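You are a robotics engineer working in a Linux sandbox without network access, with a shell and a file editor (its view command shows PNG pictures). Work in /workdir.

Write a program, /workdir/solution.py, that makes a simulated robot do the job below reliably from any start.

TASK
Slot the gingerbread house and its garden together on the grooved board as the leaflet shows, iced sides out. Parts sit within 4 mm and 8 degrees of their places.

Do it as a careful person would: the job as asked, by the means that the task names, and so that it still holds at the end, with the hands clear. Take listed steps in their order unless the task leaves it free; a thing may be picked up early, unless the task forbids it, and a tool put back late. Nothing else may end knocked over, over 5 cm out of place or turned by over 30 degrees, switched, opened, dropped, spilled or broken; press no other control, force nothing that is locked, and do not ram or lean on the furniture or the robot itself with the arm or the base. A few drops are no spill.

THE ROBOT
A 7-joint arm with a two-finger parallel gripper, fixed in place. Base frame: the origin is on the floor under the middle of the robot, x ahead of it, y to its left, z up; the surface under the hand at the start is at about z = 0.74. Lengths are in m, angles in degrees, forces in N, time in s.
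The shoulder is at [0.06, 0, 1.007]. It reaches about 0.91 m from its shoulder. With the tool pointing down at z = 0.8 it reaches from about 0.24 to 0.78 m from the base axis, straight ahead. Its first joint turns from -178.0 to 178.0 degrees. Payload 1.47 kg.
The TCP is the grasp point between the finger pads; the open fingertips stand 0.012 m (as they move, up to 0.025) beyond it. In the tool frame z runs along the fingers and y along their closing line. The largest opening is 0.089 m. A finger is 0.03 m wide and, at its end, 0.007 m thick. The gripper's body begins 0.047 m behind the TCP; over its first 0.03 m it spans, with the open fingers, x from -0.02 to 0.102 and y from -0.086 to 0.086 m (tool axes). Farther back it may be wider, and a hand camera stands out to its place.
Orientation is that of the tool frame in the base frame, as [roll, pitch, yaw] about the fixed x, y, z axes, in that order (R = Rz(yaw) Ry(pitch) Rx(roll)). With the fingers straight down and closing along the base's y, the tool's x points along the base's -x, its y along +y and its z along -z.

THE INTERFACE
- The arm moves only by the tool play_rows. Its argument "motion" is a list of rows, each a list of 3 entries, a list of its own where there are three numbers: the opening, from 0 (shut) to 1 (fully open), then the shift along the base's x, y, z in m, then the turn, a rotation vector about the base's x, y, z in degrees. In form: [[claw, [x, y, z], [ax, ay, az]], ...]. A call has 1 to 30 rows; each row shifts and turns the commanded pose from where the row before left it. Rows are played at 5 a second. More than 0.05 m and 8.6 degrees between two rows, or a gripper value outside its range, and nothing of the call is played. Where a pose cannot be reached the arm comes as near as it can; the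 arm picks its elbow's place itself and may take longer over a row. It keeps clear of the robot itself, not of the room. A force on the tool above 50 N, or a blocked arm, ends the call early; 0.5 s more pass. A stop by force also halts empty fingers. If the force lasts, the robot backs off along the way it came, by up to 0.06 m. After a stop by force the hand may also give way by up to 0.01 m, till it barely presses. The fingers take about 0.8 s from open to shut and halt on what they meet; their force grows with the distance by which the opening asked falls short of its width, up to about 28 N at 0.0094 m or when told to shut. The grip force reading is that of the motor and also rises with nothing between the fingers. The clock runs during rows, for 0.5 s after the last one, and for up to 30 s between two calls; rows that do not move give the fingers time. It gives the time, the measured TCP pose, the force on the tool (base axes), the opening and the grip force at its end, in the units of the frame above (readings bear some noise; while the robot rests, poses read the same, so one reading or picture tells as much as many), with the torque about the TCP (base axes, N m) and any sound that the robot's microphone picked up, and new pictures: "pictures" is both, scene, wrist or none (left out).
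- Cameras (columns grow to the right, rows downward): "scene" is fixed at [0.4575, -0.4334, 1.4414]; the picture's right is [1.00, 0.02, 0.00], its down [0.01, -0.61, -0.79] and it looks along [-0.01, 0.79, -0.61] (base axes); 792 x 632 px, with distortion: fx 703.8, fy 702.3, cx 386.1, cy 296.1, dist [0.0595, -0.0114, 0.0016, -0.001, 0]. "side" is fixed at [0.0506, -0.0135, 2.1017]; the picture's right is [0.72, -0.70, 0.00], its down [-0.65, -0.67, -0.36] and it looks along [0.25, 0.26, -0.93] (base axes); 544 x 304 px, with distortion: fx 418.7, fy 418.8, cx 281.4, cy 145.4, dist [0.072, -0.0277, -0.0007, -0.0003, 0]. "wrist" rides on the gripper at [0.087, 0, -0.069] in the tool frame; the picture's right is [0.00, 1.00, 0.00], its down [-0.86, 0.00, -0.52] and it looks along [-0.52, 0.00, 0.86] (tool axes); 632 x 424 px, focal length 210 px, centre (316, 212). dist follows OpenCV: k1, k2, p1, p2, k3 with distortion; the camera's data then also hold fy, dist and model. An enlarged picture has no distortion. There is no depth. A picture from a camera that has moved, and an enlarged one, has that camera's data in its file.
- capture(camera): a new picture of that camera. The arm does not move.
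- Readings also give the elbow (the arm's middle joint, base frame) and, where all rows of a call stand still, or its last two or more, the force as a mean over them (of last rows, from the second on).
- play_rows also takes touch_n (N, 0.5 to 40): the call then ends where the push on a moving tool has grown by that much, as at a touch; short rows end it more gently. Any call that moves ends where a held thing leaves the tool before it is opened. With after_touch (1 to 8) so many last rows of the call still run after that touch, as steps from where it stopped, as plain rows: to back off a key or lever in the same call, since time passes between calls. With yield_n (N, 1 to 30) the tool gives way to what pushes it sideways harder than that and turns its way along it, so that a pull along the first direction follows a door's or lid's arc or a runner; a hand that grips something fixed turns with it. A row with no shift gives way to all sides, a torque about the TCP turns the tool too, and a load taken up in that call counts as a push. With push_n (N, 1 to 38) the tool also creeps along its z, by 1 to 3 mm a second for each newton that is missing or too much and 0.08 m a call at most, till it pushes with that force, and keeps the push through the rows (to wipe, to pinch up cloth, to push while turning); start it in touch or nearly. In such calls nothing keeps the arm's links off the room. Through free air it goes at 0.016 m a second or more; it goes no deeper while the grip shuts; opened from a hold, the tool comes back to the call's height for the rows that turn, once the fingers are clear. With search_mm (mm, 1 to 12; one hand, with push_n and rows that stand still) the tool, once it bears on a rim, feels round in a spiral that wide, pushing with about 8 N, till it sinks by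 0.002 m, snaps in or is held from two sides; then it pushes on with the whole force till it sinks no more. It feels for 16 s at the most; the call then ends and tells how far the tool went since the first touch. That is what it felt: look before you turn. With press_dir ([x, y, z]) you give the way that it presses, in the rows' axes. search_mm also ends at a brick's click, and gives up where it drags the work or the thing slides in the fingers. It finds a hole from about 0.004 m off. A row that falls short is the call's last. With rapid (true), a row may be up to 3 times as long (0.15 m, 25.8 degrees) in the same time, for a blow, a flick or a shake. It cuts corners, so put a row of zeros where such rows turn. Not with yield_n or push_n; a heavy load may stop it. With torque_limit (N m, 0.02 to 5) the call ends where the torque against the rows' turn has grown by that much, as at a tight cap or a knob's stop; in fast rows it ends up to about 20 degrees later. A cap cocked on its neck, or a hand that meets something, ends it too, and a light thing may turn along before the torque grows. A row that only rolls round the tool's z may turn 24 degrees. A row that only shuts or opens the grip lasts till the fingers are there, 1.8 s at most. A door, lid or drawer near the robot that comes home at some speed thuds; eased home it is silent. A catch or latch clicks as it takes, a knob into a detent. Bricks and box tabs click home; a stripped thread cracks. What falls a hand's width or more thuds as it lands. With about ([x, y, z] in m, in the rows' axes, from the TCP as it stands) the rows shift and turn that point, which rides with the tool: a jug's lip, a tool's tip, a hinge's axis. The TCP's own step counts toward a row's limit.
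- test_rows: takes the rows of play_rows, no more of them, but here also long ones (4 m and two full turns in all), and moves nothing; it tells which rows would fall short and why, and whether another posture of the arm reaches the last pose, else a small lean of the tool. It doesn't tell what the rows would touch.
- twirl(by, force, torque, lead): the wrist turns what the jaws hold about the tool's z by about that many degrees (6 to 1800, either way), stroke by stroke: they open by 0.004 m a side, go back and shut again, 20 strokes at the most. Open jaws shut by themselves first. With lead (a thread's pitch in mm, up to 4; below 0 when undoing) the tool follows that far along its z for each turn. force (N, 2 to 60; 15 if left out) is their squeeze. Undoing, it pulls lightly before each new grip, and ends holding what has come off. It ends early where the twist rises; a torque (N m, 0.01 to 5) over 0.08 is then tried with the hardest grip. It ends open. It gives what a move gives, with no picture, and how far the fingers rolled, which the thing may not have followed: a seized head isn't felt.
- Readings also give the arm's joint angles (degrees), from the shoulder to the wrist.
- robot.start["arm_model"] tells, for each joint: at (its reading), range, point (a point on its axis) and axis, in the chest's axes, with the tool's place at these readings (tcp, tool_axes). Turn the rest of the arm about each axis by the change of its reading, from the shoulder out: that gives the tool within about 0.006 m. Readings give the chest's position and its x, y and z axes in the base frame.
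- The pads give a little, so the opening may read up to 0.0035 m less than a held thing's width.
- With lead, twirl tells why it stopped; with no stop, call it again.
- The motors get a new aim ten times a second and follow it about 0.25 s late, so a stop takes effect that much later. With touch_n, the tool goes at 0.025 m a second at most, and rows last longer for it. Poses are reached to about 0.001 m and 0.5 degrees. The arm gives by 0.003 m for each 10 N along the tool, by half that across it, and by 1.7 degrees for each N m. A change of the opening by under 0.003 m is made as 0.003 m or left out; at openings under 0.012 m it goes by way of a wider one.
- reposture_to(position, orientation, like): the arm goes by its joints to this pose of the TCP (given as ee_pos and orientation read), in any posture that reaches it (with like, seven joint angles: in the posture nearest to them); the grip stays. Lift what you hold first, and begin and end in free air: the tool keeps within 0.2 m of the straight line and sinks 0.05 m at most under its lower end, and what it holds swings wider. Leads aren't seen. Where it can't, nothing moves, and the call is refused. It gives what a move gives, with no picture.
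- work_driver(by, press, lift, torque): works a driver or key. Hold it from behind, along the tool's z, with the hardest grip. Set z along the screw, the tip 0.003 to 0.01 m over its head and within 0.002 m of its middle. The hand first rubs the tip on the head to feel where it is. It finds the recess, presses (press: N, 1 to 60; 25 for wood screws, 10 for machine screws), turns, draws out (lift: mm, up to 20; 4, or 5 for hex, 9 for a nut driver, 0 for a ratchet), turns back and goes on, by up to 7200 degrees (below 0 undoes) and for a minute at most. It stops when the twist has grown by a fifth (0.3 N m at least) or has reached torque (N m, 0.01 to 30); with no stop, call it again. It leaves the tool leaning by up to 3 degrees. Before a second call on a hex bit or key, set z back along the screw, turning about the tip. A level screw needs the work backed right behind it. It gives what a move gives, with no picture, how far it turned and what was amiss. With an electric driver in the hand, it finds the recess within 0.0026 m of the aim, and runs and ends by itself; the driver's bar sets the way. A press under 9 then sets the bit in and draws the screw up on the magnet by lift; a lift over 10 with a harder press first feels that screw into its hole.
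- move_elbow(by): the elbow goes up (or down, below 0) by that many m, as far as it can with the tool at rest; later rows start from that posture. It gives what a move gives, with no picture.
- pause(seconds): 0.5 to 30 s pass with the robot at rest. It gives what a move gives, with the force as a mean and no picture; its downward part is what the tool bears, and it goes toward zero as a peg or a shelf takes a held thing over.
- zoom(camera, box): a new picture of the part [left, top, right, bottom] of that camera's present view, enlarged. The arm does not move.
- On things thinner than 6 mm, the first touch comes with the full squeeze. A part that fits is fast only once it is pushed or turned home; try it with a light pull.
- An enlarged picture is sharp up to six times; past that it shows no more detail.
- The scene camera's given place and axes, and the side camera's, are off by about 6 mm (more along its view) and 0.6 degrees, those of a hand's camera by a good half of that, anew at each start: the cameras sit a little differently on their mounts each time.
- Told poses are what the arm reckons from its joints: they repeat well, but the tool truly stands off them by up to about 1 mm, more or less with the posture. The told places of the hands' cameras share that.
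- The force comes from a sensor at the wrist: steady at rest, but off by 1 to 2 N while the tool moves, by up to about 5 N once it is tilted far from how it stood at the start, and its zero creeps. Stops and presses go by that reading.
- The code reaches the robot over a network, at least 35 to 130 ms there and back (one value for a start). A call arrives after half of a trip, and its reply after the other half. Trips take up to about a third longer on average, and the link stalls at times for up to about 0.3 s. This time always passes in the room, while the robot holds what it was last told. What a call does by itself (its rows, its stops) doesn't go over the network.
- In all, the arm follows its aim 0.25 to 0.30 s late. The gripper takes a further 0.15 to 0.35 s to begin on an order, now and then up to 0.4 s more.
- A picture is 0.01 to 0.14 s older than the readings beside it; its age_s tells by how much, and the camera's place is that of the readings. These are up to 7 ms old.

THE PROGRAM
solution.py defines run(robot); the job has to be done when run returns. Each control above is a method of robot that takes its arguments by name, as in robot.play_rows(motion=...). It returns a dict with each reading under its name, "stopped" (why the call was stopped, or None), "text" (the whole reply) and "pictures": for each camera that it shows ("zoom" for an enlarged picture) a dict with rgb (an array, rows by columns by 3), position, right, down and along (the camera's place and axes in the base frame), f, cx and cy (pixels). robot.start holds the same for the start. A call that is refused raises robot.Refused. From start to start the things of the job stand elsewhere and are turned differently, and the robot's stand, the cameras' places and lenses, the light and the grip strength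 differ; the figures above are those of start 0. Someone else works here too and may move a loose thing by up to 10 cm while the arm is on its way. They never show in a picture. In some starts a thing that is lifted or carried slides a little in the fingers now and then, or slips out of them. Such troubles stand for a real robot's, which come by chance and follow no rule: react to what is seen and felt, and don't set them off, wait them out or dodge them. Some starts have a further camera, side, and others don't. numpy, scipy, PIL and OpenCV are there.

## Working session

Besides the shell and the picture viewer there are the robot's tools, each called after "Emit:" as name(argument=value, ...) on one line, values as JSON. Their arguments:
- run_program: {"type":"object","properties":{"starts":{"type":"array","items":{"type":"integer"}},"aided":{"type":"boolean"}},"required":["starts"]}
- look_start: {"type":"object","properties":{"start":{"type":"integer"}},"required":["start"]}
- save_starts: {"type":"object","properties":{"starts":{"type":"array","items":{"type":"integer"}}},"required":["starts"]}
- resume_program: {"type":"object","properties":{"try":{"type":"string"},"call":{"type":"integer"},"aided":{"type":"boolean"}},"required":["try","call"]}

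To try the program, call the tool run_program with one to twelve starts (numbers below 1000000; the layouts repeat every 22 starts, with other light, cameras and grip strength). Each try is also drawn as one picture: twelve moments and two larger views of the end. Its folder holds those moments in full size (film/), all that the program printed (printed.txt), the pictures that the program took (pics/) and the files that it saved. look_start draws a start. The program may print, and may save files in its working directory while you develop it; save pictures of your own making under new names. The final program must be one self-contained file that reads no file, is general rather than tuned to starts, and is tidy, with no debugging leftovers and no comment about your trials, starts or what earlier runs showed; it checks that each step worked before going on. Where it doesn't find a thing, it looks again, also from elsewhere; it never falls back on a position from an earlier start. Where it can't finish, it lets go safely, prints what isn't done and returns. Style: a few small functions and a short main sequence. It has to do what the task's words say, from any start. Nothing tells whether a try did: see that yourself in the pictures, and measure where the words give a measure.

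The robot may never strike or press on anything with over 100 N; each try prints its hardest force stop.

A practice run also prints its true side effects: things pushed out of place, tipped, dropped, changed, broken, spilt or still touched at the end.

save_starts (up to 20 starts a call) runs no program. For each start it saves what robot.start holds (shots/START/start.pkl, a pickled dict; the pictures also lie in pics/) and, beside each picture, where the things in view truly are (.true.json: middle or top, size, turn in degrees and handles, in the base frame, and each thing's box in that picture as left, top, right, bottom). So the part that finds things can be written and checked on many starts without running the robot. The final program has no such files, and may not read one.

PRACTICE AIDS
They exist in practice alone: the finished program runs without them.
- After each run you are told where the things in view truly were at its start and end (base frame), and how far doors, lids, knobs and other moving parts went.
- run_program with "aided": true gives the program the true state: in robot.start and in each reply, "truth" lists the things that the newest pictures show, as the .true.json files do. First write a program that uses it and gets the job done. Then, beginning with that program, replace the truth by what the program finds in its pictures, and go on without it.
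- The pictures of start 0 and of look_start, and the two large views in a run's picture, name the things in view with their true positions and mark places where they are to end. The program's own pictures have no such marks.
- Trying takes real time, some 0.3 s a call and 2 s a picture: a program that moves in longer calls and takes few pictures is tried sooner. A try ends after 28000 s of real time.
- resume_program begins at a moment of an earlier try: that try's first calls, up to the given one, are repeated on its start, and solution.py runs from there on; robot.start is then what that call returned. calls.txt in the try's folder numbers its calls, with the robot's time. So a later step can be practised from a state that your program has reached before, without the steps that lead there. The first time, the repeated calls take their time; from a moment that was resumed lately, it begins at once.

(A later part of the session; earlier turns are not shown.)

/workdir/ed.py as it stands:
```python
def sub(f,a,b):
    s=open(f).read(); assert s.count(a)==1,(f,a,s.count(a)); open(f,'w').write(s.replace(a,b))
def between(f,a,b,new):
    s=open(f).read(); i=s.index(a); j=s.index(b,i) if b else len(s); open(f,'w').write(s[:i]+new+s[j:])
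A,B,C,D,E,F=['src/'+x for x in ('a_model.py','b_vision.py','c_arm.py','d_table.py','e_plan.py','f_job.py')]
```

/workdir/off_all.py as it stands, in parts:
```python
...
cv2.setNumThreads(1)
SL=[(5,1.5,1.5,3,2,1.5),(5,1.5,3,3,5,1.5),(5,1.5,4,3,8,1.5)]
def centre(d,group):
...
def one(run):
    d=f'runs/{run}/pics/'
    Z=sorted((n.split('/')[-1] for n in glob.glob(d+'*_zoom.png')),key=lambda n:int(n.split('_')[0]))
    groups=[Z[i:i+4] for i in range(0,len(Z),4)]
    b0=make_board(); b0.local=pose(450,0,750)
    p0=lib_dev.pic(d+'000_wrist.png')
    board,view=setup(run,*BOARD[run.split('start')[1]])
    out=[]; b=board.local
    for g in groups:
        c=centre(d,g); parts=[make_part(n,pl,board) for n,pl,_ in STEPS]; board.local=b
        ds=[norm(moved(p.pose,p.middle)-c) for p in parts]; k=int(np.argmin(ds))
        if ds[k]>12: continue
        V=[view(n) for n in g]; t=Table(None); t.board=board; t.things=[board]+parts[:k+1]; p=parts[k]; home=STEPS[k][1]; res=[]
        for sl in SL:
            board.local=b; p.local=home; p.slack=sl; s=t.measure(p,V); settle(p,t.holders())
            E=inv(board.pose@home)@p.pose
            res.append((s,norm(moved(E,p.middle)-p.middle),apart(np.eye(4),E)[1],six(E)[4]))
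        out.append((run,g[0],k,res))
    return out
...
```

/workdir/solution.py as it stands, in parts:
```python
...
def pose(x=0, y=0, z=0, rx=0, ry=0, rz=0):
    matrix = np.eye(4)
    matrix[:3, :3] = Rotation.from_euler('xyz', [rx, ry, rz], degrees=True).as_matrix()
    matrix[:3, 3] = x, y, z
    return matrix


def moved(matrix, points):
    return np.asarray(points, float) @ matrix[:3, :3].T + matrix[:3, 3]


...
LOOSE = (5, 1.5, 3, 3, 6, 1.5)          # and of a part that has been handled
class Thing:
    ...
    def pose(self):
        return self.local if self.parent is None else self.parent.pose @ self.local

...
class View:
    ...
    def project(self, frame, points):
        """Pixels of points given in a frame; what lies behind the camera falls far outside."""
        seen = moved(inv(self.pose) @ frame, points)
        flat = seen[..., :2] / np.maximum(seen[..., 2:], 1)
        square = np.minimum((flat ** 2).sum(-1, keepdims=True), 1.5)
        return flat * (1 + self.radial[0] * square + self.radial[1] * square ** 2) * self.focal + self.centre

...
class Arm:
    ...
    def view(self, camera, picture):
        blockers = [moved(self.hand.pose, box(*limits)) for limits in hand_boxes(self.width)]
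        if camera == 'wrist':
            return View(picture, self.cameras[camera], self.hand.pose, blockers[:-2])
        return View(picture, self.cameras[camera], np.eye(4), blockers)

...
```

Emit:
run_program(starts=[64,93,55,57,90,74], aided=true)

```text
start 64: the program ran to its end; ended at 349 s after 162 calls; force stops 0; side effects: none; picture: runs/063_start64/film.png
truly, at the start (base frame, m): grooved board middle [0.452, 0.187, 0.749], turned -53.0 degrees; gingerbread fence middle [0.19, 0.396, 0.767], turned -56.0 degrees; gingerbread dog middle [0.237, 0.427, 0.778], turned -56.0 degrees; gingerbread wall middle [0.283, 0.459, 0.787], turned -56.0 degrees; gingerbread roof middle [0.329, 0.491, 0.79], turned -56.0 degrees; gingerbread door gable middle [0.376, 0.522, 0.815], turned -56.0 degrees; gingerbread fence middle [0.606, -0.056, 0.767], turned -59.0 degrees; gingerbread short tree middle [0.652, -0.028, 0.781], turned -59.0 degrees; gingerbread tall tree middle [0.697, -0.001, 0.797], turned -59.0 degrees; gingerbread wall middle [0.742, 0.027, 0.787], turned -59.0 degrees; gingerbread roof middle [0.787, 0.054, 0.79], turned -59.0 degrees; gingerbread window gable middle [0.833, 0.082, 0.815], turned -59.0 degrees; gingerbread chimney middle [0.213, 0.586, 0.762], turned 91.0 degrees; cooling rack middle [0.283, 0.459, 0.75], turned -56.0 degrees
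truly, at the end (base frame, m): grooved board middle [0.452, 0.187, 0.749], turned -53.0 degrees; gingerbread fence middle [0.324, 0.223, 0.769], turned -53.0 degrees; gingerbread dog middle [0.473, 0.075, 0.78], turned -53.0 degrees; gingerbread wall middle [0.283, 0.459, 0.787], turned -56.0 degrees; gingerbread roof middle [0.329, 0.491, 0.79], turned -56.0 degrees; gingerbread door gable middle [0.376, 0.522, 0.815], turned -56.0 degrees; gingerbread fence middle [0.397, 0.126, 0.769], turned -53.0 degrees; gingerbread short tree middle [0.548, 0.136, 0.783], turned -53.0 degrees; gingerbread tall tree middle [0.697, -0.001, 0.797], turned -59.0 degrees; gingerbread wall middle [0.742, 0.027, 0.787], turned -59.0 degrees; gingerbread roof middle [0.787, 0.054, 0.79], turned -59.0 degrees; gingerbread window gable middle [0.833, 0.082, 0.815], turned -59.0 degrees; gingerbread chimney middle [0.213, 0.586, 0.762], turned 91.0 degrees; cooling rack middle [0.283, 0.459, 0.75], turned -56.0 degrees; cooling rack middle [0.719, 0.013, 0.75], turned -59.0 degrees

start 93: the program ran to its end; ended at 291 s after 136 calls; force stops 0; side effects: none; picture: runs/063_start93/film.png
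truly, at the start (base frame, m): grooved board middle [0.469, 0.28, 0.749], turned 72.0 degrees; gingerbread fence middle [0.15, 0.355, 0.767], turned -48.0 degrees; gingerbread dog middle [0.192, 0.392, 0.778], turned -48.0 degrees; gingerbread wall middle [0.233, 0.431, 0.787], turned -48.0 degrees; gingerbread roof middle [0.275, 0.469, 0.79], turned -48.0 degrees; gingerbread door gable middle [0.316, 0.507, 0.815], turned -48.0 degrees; gingerbread fence middle [0.63, -0.028, 0.767], turned -56.0 degrees; gingerbread short tree middle [0.674, 0.001, 0.781], turned -56.0 degrees; gingerbread tall tree middle [0.718, 0.031, 0.797], turned -56.0 degrees; gingerbread wall middle [0.762, 0.06, 0.787], turned -56.0 degrees; gingerbread roof middle [0.806, 0.09, 0.79], turned -56.0 degrees; gingerbread window gable middle [0.85, 0.119, 0.815], turned -56.0 degrees; gingerbread chimney middle [0.375, 0.611, 0.762], turned 46.0 degrees; cooling rack middle [0.233, 0.431, 0.75], turned -48.0 degrees
truly, at the end (base frame, m): grooved board middle [0.469, 0.28, 0.749], turned 72.0 degrees; gingerbread fence middle [0.511, 0.155, 0.769], turned 72.0 degrees; gingerbread dog middle [0.547, 0.362, 0.78], turned 72.0 degrees; gingerbread wall middle [0.233, 0.431, 0.787], turned -48.0 degrees; gingerbread roof middle [0.275, 0.468, 0.79], turned -48.0 degrees; gingerbread door gable middle [0.316, 0.506, 0.815], turned -48.0 degrees; gingerbread fence middle [0.549, 0.271, 0.769], turned 72.0 degrees; gingerbread short tree middle [0.455, 0.387, 0.783], turned 72.0 degrees; gingerbread tall tree middle [0.718, 0.031, 0.797], turned -56.0 degrees; gingerbread wall middle [0.762, 0.06, 0.787], turned -56.0 degrees; gingerbread roof middle [0.806, 0.09, 0.79], turned -56.0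 degrees; gingerbread window gable middle [0.85, 0.119, 0.815], turned -56.0 degrees; gingerbread chimney middle [0.375, 0.611, 0.762], turned 46.0 degrees; cooling rack middle [0.233, 0.431, 0.75], turned -48.0 degrees

start 55: the program crashed; ended at 320 s after 142 calls; force stops 0; side effects: gb fence is still touched; picture: runs/063_start55/film.png
truly, at the start (base frame, m): grooved board middle [0.48, -0.245, 0.749], turned -166.0 degrees; gingerbread fence middle [0.34, 0.035, 0.767], turned -95.0 degrees; gingerbread dog middle [0.396, 0.03, 0.778], turned -95.0 degrees; gingerbread wall middle [0.452, 0.026, 0.787], turned -95.0 degrees; gingerbread roof middle [0.508, 0.021, 0.79], turned -95.0 degrees; gingerbread door gable middle [0.564, 0.017, 0.815], turned -95.0 degrees; gingerbread fence middle [0.319, -0.507, 0.767], turned -89.0 degrees; gingerbread short tree middle [0.372, -0.506, 0.781], turned -89.0 degrees; gingerbread tall tree middle [0.425, -0.505, 0.797], turned -89.0 degrees; gingerbread wall middle [0.478, -0.504, 0.787], turned -89.0 degrees; gingerbread roof middle [0.531, -0.503, 0.79], turned -89.0 degrees; gingerbread window gable middle [0.584, -0.502, 0.815], turned -89.0 degrees; gingerbread chimney middle [0.46, 0.268, 0.762], turned 101.0 degrees; cooling rack middle [0.451, -0.505, 0.75], turned -89.0 degrees
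truly, at the end (base frame, m): grooved board middle [0.48, -0.245, 0.749], turned -166.0 degrees; gingerbread fence middle [0.562, -0.143, 0.769], turned -167.0 degrees; gingerbread dog middle [0.396, 0.03, 0.778], turned -95.0 degrees; gingerbread wall middle [0.452, 0.026, 0.787], turned -95.0 degrees; gingerbread roof middle [0.508, 0.021, 0.79], turned -95.0 degrees; gingerbread door gable middle [0.564, 0.017, 0.815], turned -95.0 degrees; gingerbread fence middle [0.55, 0.191, 0.787], turned 30.0 degrees; gingerbread short tree middle [0.394, -0.311, 0.783], turned 14.0 degrees; gingerbread tall tree middle [0.425, -0.505, 0.797], turned -89.0 degrees; gingerbread wall middle [0.478, -0.504, 0.787], turned -89.0 degrees; gingerbread roof middle [0.531, -0.503, 0.79], turned -89.0 degrees; gingerbread window gable middle [0.584, -0.502, 0.815], turned -89.0 degrees; gingerbread chimney middle [0.46, 0.268, 0.762], turned 101.0 degrees; cooling rack middle [0.452, 0.026, 0.75], turned -95.0 degrees
Looking for the fence: it slipped out of the fingers.
Traceback (most recent call last):
  File "solution.py", line 1821, in run
    try: _run(p)
         ~~~~^^^
  File "solution.py", line 1718, in run
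    build(table, jobs)
    ~~~~~^^^^^^^^^^^^^
  File "solution.py", line 1702, in build
    advance(table, jobs[:first], job, jobs[first + 1:])
    ~~~~~~~^^^^^^^^^^^^^^^^^^^^^^^^^^^^^^^^^^^^^^^^^^^^
  File "solution.py", line 1679, in advance
    or free and attempt(shift_part, table, job)
                ~~~~~~~^^^^^^^^^^^^^^^^^^^^^^^^
  File "solution.py", line 1657, in attempt
    return action(table, job, *details)
  File "solution.py", line 1766, in g
    r=f(*a,**k)
  File "solution.py", line 1599, in shift_part
    if seat(arm, part, grip, spot):
       ~~~~^^^^^^^^^^^^^^^^^^^^^^^
  File "solution.py", line 1835, in seat
    g=np.random.default_rng(int(abs(spot.parent.pose[:2,3].sum())*10)+_T['k']); part.skewed=g.choice((-1,1))*g.uniform(2.5,5.5); say('  SKEW %.1f'%part.skewed)
                                    ^^^^^^^^^^^^^^^^
AttributeError: 'NoneType' object has no attribute 'pose'

start 57: the program ran to its end; ended at 428 s after 200 calls; force stops 0; side effects: none; picture: runs/063_start57/film.png
truly, at the start (base frame, m): grooved board middle [0.449, 0.23, 0.749], turned -41.0 degrees; gingerbread fence middle [0.18, 0.396, 0.767], turned -20.0 degrees; gingerbread dog middle [0.2, 0.448, 0.778], turned -20.0 degrees; gingerbread wall middle [0.218, 0.502, 0.787], turned -20.0 degrees; gingerbread roof middle [0.237, 0.555, 0.79], turned -20.0 degrees; gingerbread door gable middle [0.256, 0.607, 0.815], turned -20.0 degrees; gingerbread fence middle [0.599, -0.037, 0.767], turned -35.0 degrees; gingerbread short tree middle [0.629, 0.006, 0.781], turned -35.0 degrees; gingerbread tall tree middle [0.659, 0.05, 0.797], turned -35.0 degrees; gingerbread wall middle [0.689, 0.094, 0.787], turned -35.0 degrees; gingerbread roof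 middle [0.72, 0.137, 0.79], turned -35.0 degrees; gingerbread window gable middle [0.75, 0.181, 0.815], turned -35.0 degrees; gingerbread chimney middle [0.097, 0.6, 0.762], turned -100.0 degrees; cooling rack middle [0.674, 0.072, 0.75], turned -35.0 degrees
truly, at the end (base frame, m): grooved board middle [0.449, 0.23, 0.749], turned -41.0 degrees; gingerbread fence middle [0.317, 0.239, 0.769], turned -41.0 degrees; gingerbread dog middle [0.492, 0.124, 0.78], turned -41.0 degrees; gingerbread wall middle [0.218, 0.502, 0.787], turned -20.0 degrees; gingerbread roof middle [0.237, 0.555, 0.79], turned -20.0 degrees; gingerbread door gable middle [0.256, 0.607, 0.815], turned -20.0 degrees; gingerbread fence middle [0.408, 0.159, 0.769], turned -41.0 degrees; gingerbread short tree middle [0.553, 0.199, 0.783], turned -41.0 degrees; gingerbread tall tree middle [0.659, 0.05, 0.797], turned -35.0 degrees; gingerbread wall middle [0.689, 0.094, 0.787], turned -35.0 degrees; gingerbread roof middle [0.72, 0.137, 0.79], turned -35.0 degrees; gingerbread window gable middle [0.75, 0.181, 0.815], turned -35.0 degrees; gingerbread chimney middle [0.097, 0.6, 0.762], turned -100.0 degrees; cooling rack middle [0.674, 0.072, 0.75], turned -35.0 degrees; cooling rack middle [0.218, 0.502, 0.75], turned -20.0 degrees

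start 90: the program ran to its end; ended at 328 s after 156 calls; force stops 0; side effects: none; picture: runs/063_start90/film.png
truly, at the start (base frame, m): grooved board middle [0.483, 0.265, 0.749], turned 46.0 degrees; gingerbread fence middle [0.268, 0.375, 0.767], turned -28.0 degrees; gingerbread dog middle [0.296, 0.424, 0.778], turned -28.0 degrees; gingerbread wall middle [0.322, 0.474, 0.787], turned -28.0 degrees; gingerbread roof middle [0.349, 0.524, 0.79], turned -28.0 degrees; gingerbread door gable middle [0.376, 0.573, 0.815], turned -28.0 degrees; gingerbread fence middle [0.636, -0.035, 0.767], turned -24.0 degrees; gingerbread short tree middle [0.658, 0.013, 0.781], turned -24.0 degrees; gingerbread tall tree middle [0.68, 0.061, 0.797], turned -24.0 degrees; gingerbread wall middle [0.702, 0.109, 0.787], turned -24.0 degrees; gingerbread roof middle [0.724, 0.158, 0.79], turned -24.0 degrees; gingerbread window gable middle [0.746, 0.206, 0.815], turned -24.0 degrees; gingerbread chimney middle [0.07, 0.47, 0.762], turned 17.0 degrees; cooling rack middle [0.691, 0.085, 0.75], turned -24.0 degrees
truly, at the end (base frame, m): grooved board middle [0.483, 0.265, 0.749], turned 46.0 degrees; gingerbread fence middle [0.467, 0.135, 0.769], turned 46.0 degrees; gingerbread dog middle [0.59, 0.303, 0.78], turned 46.0 degrees; gingerbread wall middle [0.322, 0.474, 0.787], turned -29.0 degrees; gingerbread roof middle [0.349, 0.524, 0.79], turned -29.0 degrees; gingerbread door gable middle [0.376, 0.573, 0.815], turned -29.0 degrees; gingerbread fence middle [0.55, 0.219, 0.769], turned 46.0 degrees; gingerbread short tree middle [0.518, 0.366, 0.783], turned 46.0 degrees; gingerbread tall tree middle [0.68, 0.061, 0.797], turned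 -24.0 degrees; gingerbread wall middle [0.702, 0.109, 0.787], turned -24.0 degrees; gingerbread roof middle [0.724, 0.158, 0.79], turned -24.0 degrees; gingerbread window gable middle [0.746, 0.206, 0.815], turned -24.0 degrees; gingerbread chimney middle [0.07, 0.47, 0.762], turned 17.0 degrees; cooling rack middle [0.322, 0.474, 0.75], turned -29.0 degrees; cooling rack middle [0.691, 0.085, 0.75], turned -24.0 degrees

start 74: the program ran to its end; ended at 271 s after 119 calls; force stops 0; side effects: none; picture: runs/063_start74/film.png
truly, at the start (base frame, m): grooved board middle [0.459, -0.229, 0.749], turned 76.0 degrees; gingerbread fence middle [0.309, 0.103, 0.767], turned -84.0 degrees; gingerbread dog middle [0.365, 0.108, 0.778], turned -84.0 degrees; gingerbread wall middle [0.421, 0.115, 0.787], turned -84.0 degrees; gingerbread roof middle [0.476, 0.121, 0.79], turned -84.0 degrees; gingerbread door gable middle [0.532, 0.126, 0.815], turned -84.0 degrees; gingerbread fence middle [0.331, -0.574, 0.767], turned -78.0 degrees; gingerbread short tree middle [0.382, -0.563, 0.781], turned -78.0 degrees; gingerbread tall tree middle [0.434, -0.551, 0.797], turned -78.0 degrees; gingerbread wall middle [0.486, -0.54, 0.787], turned -78.0 degrees; gingerbread roof middle [0.538, -0.529, 0.79], turned -78.0 degrees; gingerbread window gable middle [0.589, -0.517, 0.815], turned -78.0 degrees; gingerbread chimney middle [0.642, 0.102, 0.762], turned 101.0 degrees; cooling rack middle [0.46, -0.546, 0.75], turned -78.0 degrees; leaflet middle [0.809, -0.186, 0.873], turned -98.0 degrees
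truly, at the end (base frame, m): grooved board middle [0.459, -0.23, 0.749], turned 76.0 degrees; gingerbread fence middle [0.511, -0.352, 0.769], turned 76.0 degrees; gingerbread dog middle [0.531, -0.142, 0.78], turned 76.0 degrees; gingerbread wall middle [0.421, 0.115, 0.787], turned -84.0 degrees; gingerbread roof middle [0.476, 0.121, 0.79], turned -84.0 degrees; gingerbread door gable middle [0.532, 0.126, 0.815], turned -84.0 degrees; gingerbread fence middle [0.539, -0.235, 0.769], turned 76.0 degrees; gingerbread short tree middle [0.438, -0.123, 0.783], turned 76.0 degrees; gingerbread tall tree middle [0.434, -0.551, 0.797], turned -78.0 degrees; gingerbread wall middle [0.486, -0.54, 0.787], turned -78.0 degrees; gingerbread roof middle [0.538, -0.529, 0.79], turned -78.0 degrees; gingerbread window gable middle [0.589, -0.517, 0.815], turned -78.0 degrees; gingerbread chimney middle [0.642, 0.102, 0.762], turned 101.0 degrees; cooling rack middle [0.421, 0.115, 0.75], turned -84.0 degrees
```

```bash
cd /workdir && cp final_059.py solution.py; for s in 64 93 57 90 74 55; do echo "#### $s"; grep -v "measure n=.*board\|held\|plan " runs/063_start$s/dev.log | cut -c1-130; done
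```

```text
#### 64
survey n=17 board [452.0 187.3 750.5 0.0 0.0 -52.8]
== short tree n=17
  measure n=21 short tree 0.62 true-est [0.1 0.1 -0.0] yaw -1 tilt 0
  SKEW 3.2
  no touch n=27 [-0.1 -0.3 57.0 0.1 0.1 0.1]
  touch n=28 [-1.5 -0.3 4.6 0.1 0.1 0.2]
  pressed [-2.0 0.4 -0.4 0.5 -0.1 0.0]
  measure n=39 short tree 0.96 true-est [0.2 0.4 0.9] yaw -0 tilt 0
  in place True [0.8 0.1 0.2 0.1 -0.2 -0.1]
== fence n=39
  measure n=42 fence 0.76 true-est [1.7 -0.1 -0.0] yaw 0 tilt 0
  SKEW -5.1
  no touch n=48 [0.1 2.4 56.6 -0.8 -0.0 0.2]
  touch n=49 [-0.2 -0.1 6.2 -0.3 -0.0 0.1]
  pressed [-0.4 -0.3 5.6 -0.6 0.8 0.1]
  no touch n=52 [-3.5 -1.0 8.5 -0.1 0.3 0.1]
  touch n=53 [-3.3 -0.9 5.8 -0.1 0.3 0.1]
  pressed [-3.5 -0.7 5.5 -0.5 0.8 0.3]
  no touch n=56 [3.4 -0.8 8.3 0.3 -0.1 0.3]
  touch n=57 [3.1 -0.8 -0.8 0.3 -0.2 0.2]
  measure n=67 fence 0.93 true-est [-0.0 -0.2 0.4] yaw -0 tilt 0
  in place True [-0.9 0.2 0.2 0.5 -0.5 0.1]
== fence n=67
  measure n=70 fence 0.73 true-est [1.4 -0.8 -0.0] yaw -0 tilt 0
  SKEW 5.2
  no touch n=76 [-0.2 3.4 57.0 -0.0 -0.1 0.1]
  touch n=77 [0.2 0.3 6.4 0.1 -0.2 0.2]
  pressed [0.6 0.5 6.0 -0.0 -1.1 0.0]
  no touch n=80 [-2.9 -0.8 9.0 -0.5 -0.1 -0.0]
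  touch n=81 [-2.9 -1.0 6.5 -0.5 -0.0 0.1]
  pressed [-2.4 -0.5 5.6 -0.3 -1.3 -0.3]
  no touch n=84 [2.6 -1.2 8.3 -0.2 0.1 0.1]
  touch n=85 [2.5 -1.1 6.5 -0.2 0.1 0.1]
  pressed [2.7 -1.2 6.2 -0.4 -0.5 -0.1]
  no touch n=88 [-0.7 0.8 7.9 -0.0 0.4 -0.2]
  touch n=89 [-0.6 1.1 6.8 0.1 0.4 -0.2]
  pressed [-0.4 0.8 5.7 -0.0 -1.0 -0.1]
  no touch n=92 [-0.6 -2.0 9.0 -0.0 0.4 -0.2]
  touch n=93 [-0.4 -1.6 6.8 0.1 0.4 -0.2]
  pressed [0.2 -1.4 6.3 -0.1 -0.2 -0.0]
  no touch n=96 [-0.3 -0.8 9.3 -0.1 0.3 -0.1]
  touch n=97 [-1.1 -0.5 6.9 -0.1 0.3 -0.1]
  pressed [-0.2 -0.2 6.2 -0.1 -0.7 -0.1]
  measure n=109 fence 0.93 true-est [0.4 -0.8 1.8] yaw -0 tilt 7
  in place False [5.2 0.1 2.5 0.4 -4.6 -1.1]
  measure n=112 fence 0.85 true-est [0.4 -1.0 0.9] yaw -0 tilt 7
  no touch n=118 [-0.2 3.3 57.4 -0.4 0.1 -0.5]
  touch n=120 [-0.7 -0.5 -0.1 -0.4 0.2 -0.6]
  measure n=130 fence 0.93 true-est [-0.2 -0.3 0.2] yaw 0 tilt 0
  in place True [0.7 -0.1 0.1 0.1 0.1 -0.6]
== dog n=130
  measure n=133 dog 0.65 true-est [-0.7 0.3 -0.0] yaw 0 tilt 0
  SKEW 3.6
  no touch n=139 [0.5 -0.2 57.7 0.3 -0.3 -0.5]
  touch n=140 [0.1 0.6 6.7 0.2 -0.3 -0.5]
  pressed [0.6 1.2 6.7 0.4 -0.5 -0.5]
  no touch n=143 [-3.0 -1.2 9.8 -0.2 0.2 0.1]
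  touch n=144 [-3.0 -0.7 0.0 0.1 0.2 0.0]
  measure n=154 dog 0.91 true-est [0.2 0.1 0.4] yaw 0 tilt 0
  in place True [-0.2 -0.7 0.2 0.3 -0.3 -0.2]
  review n=162 5
#### 93
survey n=17 board [469.4 280.8 749.1 -0.0 -0.0 72.1]
== short tree n=17
  measure n=21 short tree 0.52 true-est [0.4 -0.1 -0.0] yaw 0 tilt 0
  SKEW -3.9
  no touch n=28 [-0.5 0.2 56.3 0.0 0.1 -0.0]
  touch n=29 [0.2 -0.1 8.3 0.0 0.1 -0.1]
  pressed [0.4 -0.2 8.1 -0.2 0.4 -0.0]
  no touch n=32 [-3.5 0.9 10.9 0.4 -0.0 -0.0]
  touch n=33 [-3.0 0.4 8.3 0.3 -0.0 -0.0]
  pressed [-3.0 -0.1 7.9 0.3 0.4 -0.1]
  no touch n=36 [1.6 0.3 11.1 0.1 -0.0 -0.2]
  touch n=37 [2.7 0.3 1.2 0.1 -0.1 -0.1]
  measure n=47 short tree 0.95 true-est [-0.4 0.5 2.2] yaw -0 tilt 0
  in place True [-1.0 0.8 0.2 0.0 0.3 -0.0]
== fence n=47
  measure n=50 fence 0.54 true-est [0.6 -0.4 -0.0] yaw -0 tilt 0
  SKEW -3.9
  no touch n=57 [-0.4 4.2 56.6 0.0 -0.0 -0.1]
  touch n=58 [-0.1 0.0 6.9 0.0 0.1 -0.1]
  pressed [-0.0 -0.2 6.2 0.0 0.9 -0.1]
  no touch n=61 [-3.0 1.5 9.1 0.1 0.1 -0.1]
  touch n=62 [-3.6 0.8 6.8 0.1 0.2 -0.1]
  pressed [-3.4 0.1 6.3 0.0 1.0 -0.2]
  no touch n=65 [1.9 1.9 9.4 0.5 -0.0 -0.2]
  touch n=66 [2.4 0.8 -0.2 0.4 -0.1 -0.1]
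  measure n=76 fence 0.94 true-est [-0.4 0.5 2.2] yaw -0 tilt 0
  in place True [-1.0 0.9 0.1 0.1 -0.4 0.1]
== fence n=76
  measure n=79 fence 0.54 true-est [0.7 0.0 0.0] yaw 0 tilt 0
  SKEW 5.4
  no touch n=86 [-0.4 4.6 57.0 0.5 -0.2 0.1]
  touch n=87 [0.3 0.7 7.7 0.5 -0.3 0.1]
  pressed [0.9 0.4 7.2 0.2 -1.0 0.1]
  no touch n=90 [-3.0 2.0 9.1 0.1 0.2 -0.6]
  touch n=91 [-3.4 1.1 6.4 0.0 0.3 -0.5]
  pressed [-4.5 0.3 0.8 -0.1 -0.1 -0.4]
  measure n=102 fence 0.95 true-est [-1.0 0.5 1.9] yaw -0 tilt 0
  in place True [1.2 0.6 0.2 -0.4 -0.4 -0.0]
== dog n=102
  measure n=105 dog 0.63 true-est [0.2 -0.8 0.0] yaw -0 tilt 0
  SKEW 3.9
  no touch n=112 [-1.3 0.9 56.7 0.4 0.5 0.1]
  touch n=113 [-0.5 0.4 6.6 0.4 0.4 0.1]
  pressed [-0.2 0.4 6.4 0.3 0.2 0.0]
  no touch n=116 [-3.4 0.5 8.5 0.3 0.1 0.1]
  touch n=117 [-4.1 0.2 3.8 0.3 0.2 0.0]
  pressed [-4.3 0.4 -0.5 0.0 0.5 0.1]
  measure n=128 dog 0.80 true-est [-1.2 0.5 1.6] yaw -0 tilt 0
  in place True [0.1 0.3 1.0 0.1 -2.0 0.0]
  review n=136 5
#### 57
survey n=16 board [449.7 229.7 749.8 0.0 -0.0 -41.2]
== short tree n=16
  measure n=20 short tree 0.55 true-est [0.1 -0.6 0.0] yaw -0 tilt 0
  SKEW 4.7
  no touch n=27 [0.1 -0.2 56.8 0.1 -0.0 -0.1]
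  touch n=28 [0.2 -0.4 7.1 0.0 -0.1 -0.0]
  pressed [0.1 -1.0 6.0 -0.2 -1.9 -0.1]
  no touch n=31 [-0.2 1.4 7.6 0.3 0.1 0.4]
  touch n=32 [-0.9 1.2 7.2 0.3 0.1 0.3]
  pressed [-0.7 0.9 6.1 0.4 -1.7 0.5]
  no touch n=35 [3.6 1.3 8.5 0.2 0.1 -0.1]
  touch n=36 [3.9 1.0 7.1 0.2 0.1 0.0]
  pressed [3.7 0.2 6.4 0.5 -1.2 0.2]
  no touch n=39 [2.0 2.2 8.6 0.0 -0.1 0.2]
  touch n=40 [1.8 1.2 7.0 0.0 -0.2 0.2]
  pressed [1.6 1.2 6.5 -0.2 -1.1 -0.0]
  no touch n=43 [0.6 0.2 8.3 0.1 -0.2 -0.1]
  touch n=44 [1.3 -0.6 6.8 0.0 -0.2 -0.1]
  pressed [1.0 -0.4 5.8 0.3 -1.6 0.2]
  no touch n=47 [1.4 1.1 7.6 0.2 0.1 -0.4]
  touch n=48 [1.2 1.2 7.1 0.1 0.1 -0.3]
  pressed [2.3 0.7 5.9 0.2 -1.9 -0.1]
  measure n=60 short tree 0.86 true-est [-0.1 0.2 2.5] yaw -0 tilt 7
  in place False [-6.1 -0.3 3.2 9.4 -0.1 179.5]
  measure n=63 short tree 0.85 true-est [0.4 0.2 0.9] yaw -1 tilt 7
  no touch n=70 [0.1 0.1 57.2 0.2 0.1 0.3]
  touch n=71 [0.2 0.1 0.2 0.2 0.1 0.3]
  measure n=81 short tree 0.96 true-est [-0.6 0.2 1.2] yaw 0 tilt 0
  in place True [0.7 0.2 -0.0 0.2 0.0 0.2]
== fence n=81
  measure n=84 fence 0.73 true-est [0.2 -0.2 -0.0] yaw -0 tilt 0
  SKEW -3.2
  no touch n=90 [-0.4 4.7 56.8 0.3 0.3 0.4]
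  touch n=91 [0.4 0.8 5.4 0.3 0.2 0.3]
  pressed [1.5 -0.3 0.2 0.3 0.5 0.1]
  measure n=102 fence 0.94 true-est [-0.3 0.5 0.3] yaw 0 tilt 0
  in place True [-1.0 0.1 0.4 -0.1 0.7 -0.0]
== fence n=102
  measure n=105 fence 0.69 true-est [0.9 -0.3 -0.0] yaw -0 tilt 0
  SKEW 4.5
  no touch n=112 [-0.3 -4.1 57.7 -0.5 0.1 0.0]
  touch n=113 [-0.3 -0.5 6.8 -0.5 0.1 0.0]
  pressed [0.2 -0.5 6.2 0.0 -1.2 0.0]
  no touch n=116 [-2.1 0.7 9.4 0.2 0.5 0.2]
  touch n=117 [-2.3 0.6 7.1 0.2 0.5 0.2]
  pressed [-2.2 0.3 6.4 0.4 -0.8 0.2]
  no touch n=120 [2.9 0.3 8.7 0.2 0.3 0.1]
  touch n=121 [3.6 0.5 7.0 0.2 0.3 0.2]
  pressed [3.5 0.8 6.3 0.3 -0.8 0.1]
  no touch n=124 [0.4 1.1 9.4 0.1 0.3 0.2]
  touch n=125 [0.2 1.0 7.0 0.1 0.3 0.2]
  pressed [0.5 0.8 6.4 0.0 -0.4 0.2]
  no touch n=128 [0.3 -0.4 8.5 0.3 -0.1 0.1]
  touch n=129 [0.2 -0.2 6.6 0.3 -0.2 0.1]
  pressed [0.7 -0.6 5.9 0.3 -1.2 0.3]
  no touch n=132 [1.1 0.5 8.6 0.2 -0.4 -0.1]
  touch n=133 [1.1 0.7 6.3 0.2 -0.4 -0.1]
  pressed [1.1 0.4 5.8 0.1 -1.5 -0.1]
  measure n=145 fence 0.88 true-est [1.5 0.0 1.5] yaw -0 tilt 7
  in place False [-6.0 -0.4 3.5 -9.8 1.1 -179.3]
  measure n=148 fence 0.62 true-est [1.5 -0.2 0.6] yaw -0 tilt 7
  no touch n=155 [-0.0 3.4 57.4 0.2 -0.1 0.3]
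  no touch n=157 [-0.0 -0.3 -0.1 0.2 0.1 0.2]
  measure n=167 fence 0.95 true-est [-0.1 -0.3 -0.0] yaw 0 tilt 0
  in place True [0.7 0.2 0.2 0.2 0.2 0.2]
== dog n=167
  measure n=171 dog 0.53 true-est [-1.5 -0.5 -0.0] yaw -0 tilt 0
  SKEW 4.5
  no touch n=177 [0.0 -0.9 57.2 -0.1 0.1 0.5]
  touch n=178 [-0.2 0.1 7.2 -0.1 0.1 0.5]
  pressed [0.9 0.8 7.1 -0.0 -0.1 0.4]
  no touch n=181 [-3.4 -1.6 10.1 -0.3 0.2 -0.0]
  touch n=182 [-3.6 -1.1 0.4 -0.2 0.2 -0.1]
  measure n=192 dog 0.83 true-est [0.2 0.1 1.1] yaw 1 tilt 0
  in place True [-0.4 -1.0 0.2 0.2 -0.4 -0.2]
  review n=200 5
#### 90
survey n=16 board [483.1 264.8 750.7 -0.1 0.0 45.7]
== short tree n=16
  REPOSTURE [-89 -4 120 121 4 58 -123]
  > [28 2 4 96 0 82 -120]
  measure n=22 short tree 0.65 true-est [0.8 0.3 -0.0] yaw 0 tilt 0
  SKEW -3.4
  no touch n=28 [-0.3 0.8 56.8 0.0 0.2 -0.0]
  touch n=29 [1.8 0.4 -0.7 0.0 0.1 -0.0]
  measure n=39 short tree 0.96 true-est [-0.4 0.3 0.5] yaw 1 tilt 0
  in place True [-0.9 0.4 0.2 -0.2 -0.1 -0.3]
== fence n=39
  measure n=42 fence 0.77 true-est [0.9 -0.6 0.0] yaw 1 tilt 0
  SKEW 5.1
  no touch n=48 [0.4 4.7 56.9 0.1 0.1 0.1]
  touch n=49 [0.3 1.1 6.1 0.1 0.1 0.1]
  pressed [1.0 0.3 5.6 -0.1 -0.7 0.3]
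  no touch n=52 [-3.1 1.3 8.7 0.4 0.1 -0.3]
  touch n=53 [-3.8 1.4 5.3 0.4 0.2 -0.2]
  pressed [-4.9 0.6 -0.9 0.3 -0.0 -0.2]
  measure n=64 fence 0.94 true-est [0.2 -0.4 1.2] yaw 0 tilt 0
  in place True [0.9 1.0 0.1 1.1 -0.4 -0.1]
== fence n=64
  measure n=67 fence 0.73 true-est [1.5 0.5 0.0] yaw 1 tilt 0
  SKEW -3.1
  no touch n=73 [-0.1 3.2 56.5 0.0 0.4 0.1]
  touch n=74 [1.4 0.1 2.4 -0.1 -0.2 0.1]
  pressed [1.5 -0.9 -0.8 0.0 0.7 -0.1]
  measure n=85 fence 0.95 true-est [0.4 0.4 0.9] yaw 0 tilt 0
  in place True [-1.1 -0.3 0.1 1.5 -0.2 0.0]
== dog n=85
  measure n=88 dog 0.51 true-est [1.0 -0.3 0.0] yaw 1 tilt 0
  SKEW 4.3
  no touch n=94 [-1.4 0.3 57.2 0.2 0.3 -0.0]
  touch n=95 [-0.3 0.4 8.3 0.3 0.3 -0.1]
  pressed [0.2 0.2 8.1 0.2 -0.1 -0.0]
  no touch n=98 [-3.8 0.3 10.0 0.0 0.5 -0.1]
  touch n=99 [-2.8 0.1 8.6 0.0 0.5 -0.0]
  pressed [-2.7 -0.1 8.3 -0.1 0.2 -0.1]
  no touch n=102 [1.0 0.6 9.2 -0.1 0.2 -0.1]
  touch n=103 [1.1 0.6 8.3 -0.1 0.2 0.0]
  pressed [2.5 0.3 8.2 -0.1 -0.1 0.0]
  no touch n=106 [-1.3 2.0 10.1 -0.1 0.2 -0.1]
  touch n=107 [-1.0 1.3 8.3 -0.1 0.2 0.0]
  pressed [-0.6 1.1 8.0 -0.2 -0.1 0.0]
  no touch n=110 [-1.3 -0.6 10.2 0.2 0.7 0.1]
  touch n=111 [-1.2 -0.9 8.5 0.2 0.6 -0.0]
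  pressed [-0.0 -1.2 8.3 0.1 0.3 -0.0]
  no touch n=114 [-1.5 0.6 10.2 0.1 0.3 -0.0]
  touch n=115 [-0.8 0.1 8.4 0.1 0.3 -0.0]
  pressed [-0.5 -0.0 8.1 0.0 -0.0 -0.0]
  measure n=127 dog 0.82 true-est [0.1 0.3 1.3] yaw -0 tilt 8
  in place False [2.7 0.7 4.3 0.3 -9.7 -0.4]
  measure n=130 dog 0.80 true-est [0.5 0.5 -1.4] yaw -0 tilt 8
  no touch n=136 [-1.2 -0.3 56.4 -0.2 0.2 0.1]
  touch n=137 [0.2 0.1 2.3 -0.2 0.2 0.2]
  pressed [0.6 -0.3 1.9 -0.3 -0.2 0.1]
  measure n=148 dog 0.79 true-est [0.7 0.7 0.1] yaw 1 tilt 0
  in place True [-0.5 -0.5 0.2 -0.8 -0.4 -0.8]
  review n=156 5
#### 74
survey n=16 board [459.1 -229.5 749.8 0.1 0.1 76.2]
== short tree n=16
  measure n=20 short tree 0.59 true-est [0.5 0.1 0.0] yaw -0 tilt 0
  SKEW 3.9
  no touch n=27 [-0.4 0.1 57.3 0.1 -0.0 -0.1]
  touch n=28 [-0.2 0.0 7.0 0.1 -0.0 -0.1]
  pressed [0.4 -1.0 6.2 -0.1 -1.2 -0.2]
  no touch n=31 [-2.2 1.9 9.2 0.4 0.1 0.3]
  touch n=32 [-3.1 1.1 0.1 0.2 0.5 0.2]
  measure n=42 short tree 0.95 true-est [0.3 0.2 0.6] yaw 0 tilt 0
  in place True [1.0 1.0 0.0 -0.2 -0.1 -0.4]
== fence n=42
  measure n=45 fence 0.75 true-est [1.1 -0.0 0.0] yaw 0 tilt 0
  SKEW -3.7
  no touch n=52 [0.4 5.3 56.3 0.5 0.2 -0.0]
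  touch n=53 [0.4 1.1 5.2 0.5 0.3 0.1]
  pressed [1.3 0.5 0.4 0.2 0.2 -0.0]
  measure n=64 fence 0.96 true-est [-0.1 -0.9 0.4] yaw -0 tilt 0
  in place True [-1.2 0.6 0.2 0.6 -0.1 0.1]
== fence n=64
  measure n=67 fence 0.49 true-est [1.1 0.5 0.0] yaw -0 tilt 0
  SKEW -3.0
  no touch n=74 [-0.0 4.6 56.0 0.3 -0.2 -0.2]
  touch n=75 [0.3 0.2 0.3 0.3 -0.1 0.3]
  measure n=85 fence 0.95 true-est [0.2 0.1 0.9] yaw -0 tilt 0
  in place True [-0.9 0.8 0.2 0.0 -0.1 0.4]
== dog n=85
  measure n=89 dog 0.63 true-est [-0.9 0.2 0.0] yaw 0 tilt 0
  SKEW 3.3
  no touch n=96 [0.1 0.3 56.3 -0.2 0.4 0.4]
  touch n=97 [0.4 -0.4 7.4 -0.2 0.4 0.3]
  pressed [0.4 -1.3 7.0 -0.4 -0.4 0.4]
  no touch n=100 [-3.0 1.5 9.0 0.3 -0.0 -0.0]
  touch n=101 [-2.6 1.2 0.2 0.3 -0.0 -0.0]
  measure n=111 dog 0.81 true-est [0.5 -0.0 0.4] yaw 0 tilt 0
  in place True [-0.1 0.8 1.0 -2.0 -1.5 -0.2]
  review n=119 5
#### 55
survey n=16 board [480.1 -244.7 750.3 -0.1 -0.1 -166.3]
== short tree n=16
  measure n=20 short tree 0.61 true-est [0.4 -0.0 0.0] yaw 0 tilt 0
  SKEW -4.2
  no touch n=26 [-0.1 0.3 57.1 0.1 0.2 0.1]
  touch n=27 [0.0 0.2 6.2 0.1 0.2 0.1]
  pressed [0.0 -0.6 6.1 0.2 0.6 0.1]
  no touch n=30 [-3.1 1.4 8.2 0.0 -0.1 -0.3]
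  touch n=31 [-3.4 0.7 6.3 -0.0 0.0 -0.4]
  pressed [-3.2 0.4 6.1 0.2 0.7 -0.4]
  no touch n=34 [1.5 1.6 9.1 0.1 0.0 0.1]
  touch n=35 [3.1 1.0 -0.6 0.0 -0.3 0.1]
  measure n=45 short tree 0.91 true-est [0.3 0.1 2.6] yaw 0 tilt 0
  in place True [1.3 -0.9 -0.2 -0.1 -0.1 -179.8]
== fence n=45
  measure n=49 fence 0.76 true-est [0.3 -0.0 0.0] yaw -0 tilt 0
  SKEW 3.6
  no touch n=55 [1.1 3.4 56.8 0.1 0.1 0.1]
  touch n=56 [-0.1 -0.1 7.3 0.1 0.1 0.1]
  pressed [-0.2 -0.1 6.2 0.3 -1.1 0.3]
  no touch n=59 [-0.2 -0.1 7.7 -0.3 -0.2 -0.3]
  touch n=60 [-0.6 -0.2 6.8 -0.3 -0.2 -0.3]
  pressed [-0.7 -0.0 6.0 -0.3 -1.5 -0.1]
  no touch n=63 [4.3 -0.6 7.7 -0.2 -0.0 -0.3]
  touch n=64 [3.5 -0.0 6.7 -0.2 -0.0 -0.3]
  pressed [3.5 -0.0 6.0 -0.5 -1.3 -0.2]
  no touch n=67 [1.4 2.2 7.9 -0.0 0.1 0.1]
  touch n=68 [1.9 1.1 6.9 -0.0 0.1 0.2]
  pressed [1.7 0.6 6.2 0.2 -0.8 0.2]
  no touch n=71 [1.6 -0.8 8.4 -0.3 0.1 -0.1]
  touch n=72 [0.7 -0.5 7.0 -0.3 0.1 -0.1]
  pressed [0.8 -0.7 6.2 -0.2 -1.1 0.2]
  no touch n=75 [1.8 0.8 8.1 -0.0 -0.1 -0.0]
  touch n=76 [1.8 0.4 6.7 -0.0 -0.1 0.1]
  pressed [1.6 0.5 5.7 -0.2 -1.6 -0.0]
  measure n=88 fence 0.91 true-est [0.5 0.2 1.0] yaw 0 tilt 7
  in place False [6.1 -0.0 3.7 0.0 -6.3 -0.8]
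  measure n=91 fence 0.76 true-est [0.4 -0.5 0.2] yaw 0 tilt 7
  no touch n=97 [0.8 3.8 56.2 -0.0 -0.2 -0.0]
  touch n=98 [0.4 -0.4 0.8 -0.0 -0.2 -0.0]
  measure n=108 fence 0.96 true-est [0.7 0.4 0.7] yaw -1 tilt 0
  in place True [0.7 -0.1 0.3 0.1 0.1 -0.1]
== fence n=108
  measure n=111 fence 0.69 true-est [1.2 0.0 0.0] yaw 0 tilt 0
  identify n=133 fence True 0.98 [363 -271 754] [359 -252 754] normal [0.01 -0.00 1.00] true-est [0.4 -1.2 0.3] yaw 0 tilt 90
  review n=133 2
  measure n=136 fence 0.88 true-est [0.4 -1.2 -0.8] yaw 0 tilt 90
  reach n=139 True [-0.9 0.3 -0.7]
```

```bash
cd /workdir && python3 - <<'EOF'
from ed import *
sub('off_all.py',"SL=[(5,1.5,1.5,3,2,1.5),(5,1.5,3,3,5,1.5),(5,1.5,4,3,8,1.5)]","SL=[(5,1.5,1.5,3,2,1.5),LOOSE]")
sub('off_all.py',"""        ds=[norm(moved(p.pose,p.middle)-c) for p in parts]; k=int(np.argmin(ds))
        if ds[k]>12: continue
        V=[view(n) for n in g];""","""        V=[view(n) for n in g]
        ds=[np.mean([min(norm(v.project(p.pose,p.middle)-v.size/2) for v in V),np.median([norm(v.project(p.pose,p.middle)-v.size/2) for v in V])])+3*abs(max(v.size[1]/v.focal[1]*norm(moved(p.pose,p.middle)-v.pose[:3,3]) for v in V)-p.span) for p in parts]; k=int(np.argmin(ds))
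        if ds[k]>150: continue
        pass;""")
EOF
time python3 off_all.py | tail -n +23; cat src/*.py > solution.py; diff solution.py final_059.py
```

```text
window gable  n=24 mid 1.2/5.8 ang 0.6/3.5 ry sd 0.9 max 3.4 | mid 1.2/5.8 ang 0.6/3.5 ry sd 1.0 max 3.5
door gable    n=22 mid 0.7/1.3 ang 0.3/0.8 ry sd 0.2 max 0.4 | mid 0.7/1.5 ang 0.3/0.8 ry sd 0.1 max 0.3
wall          n=22 mid 1.1/2.0 ang 0.6/1.0 ry sd 0.2 max 0.5 | mid 1.1/2.0 ang 0.6/1.0 ry sd 0.2 max 0.5
wall          n=22 mid 1.0/1.6 ang 0.6/1.0 ry sd 0.1 max 0.5 | mid 1.0/1.6 ang 0.5/1.0 ry sd 0.1 max 0.5
roof          n=23 mid 1.4/5.7 ang 0.7/1.0 ry sd 0.1 max 0.4 | mid 1.4/5.7 ang 0.7/1.0 ry sd 0.1 max 0.4
roof          n=24 mid 1.2/2.3 ang 0.8/1.1 ry sd 0.2 max 0.7 | mid 1.2/2.2 ang 0.8/1.1 ry sd 0.2 max 0.7
chimney       n=22 mid 0.9/2.1 ang 1.4/2.5 ry sd 0.6 max 1.2 | mid 0.9/2.1 ang 1.5/2.5 ry sd 0.7 max 1.2
short tree    n=22 mid 0.8/1.6 ang 0.3/0.7 ry sd 0.2 max 0.5 | mid 0.8/1.6 ang 0.4/1.1 ry sd 0.2 max 1.0
tall tree     n=22 mid 1.2/2.5 ang 0.5/1.0 ry sd 0.3 max 0.7 | mid 1.2/2.7 ang 0.5/1.3 ry sd 0.3 max 1.0
fence         n=22 mid 0.9/1.4 ang 0.8/1.6 ry sd 0.2 max 0.8 | mid 0.9/1.5 ang 0.8/1.6 ry sd 0.3 max 0.9
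fence         n=23 mid 1.0/5.5 ang 0.8/5.4 ry sd 1.1 max 5.4 | mid 1.1/6.0 ang 1.0/6.7 ry sd 1.5 max 6.6
dog           n=23 mid 1.2/2.1 ang 1.0/2.4 ry sd 0.5 max 1.9 | mid 1.2/2.1 ang 1.2/3.1 ry sd 0.7 max 2.7
061_start64 269_zoom.png roof [[1.0, 5.7, 0.7, 0.1], [1.0, 5.7, 0.7, 0.1]]
061_start64 483_zoom.png dog [[0.8, 2.3, 3.5, -3.4], [0.9, 2.7, 5.1, -5.0]]
061_start64 499_zoom.png dog [[0.9, 2.3, 3.1, -3.1], [0.9, 2.7, 5.0, -4.9]]
061_start76 333_zoom.png fence [[0.9, 5.5, 5.4, -5.4], [0.9, 6.0, 6.7, -6.6]]
061_start89 069_zoom.png window gable [[1.0, 5.2, 3.4, -3.4], [1.0, 5.2, 3.4, -3.4]]
061_start93 069_zoom.png window gable [[0.9, 5.8, 3.5, -3.4], [0.9, 5.8, 3.5, -3.5]]
130c130
< LOOSE = (5, 1.5, 3, 3, 6, 1.5)          # and of a part that has been handled
---
> LOOSE = (5, 1.5, 1.5, 3, 2, 1.5)        # and of a part that has been handled
real	4m15.963s
user	7m16.393s
sys	0m3.225s
```

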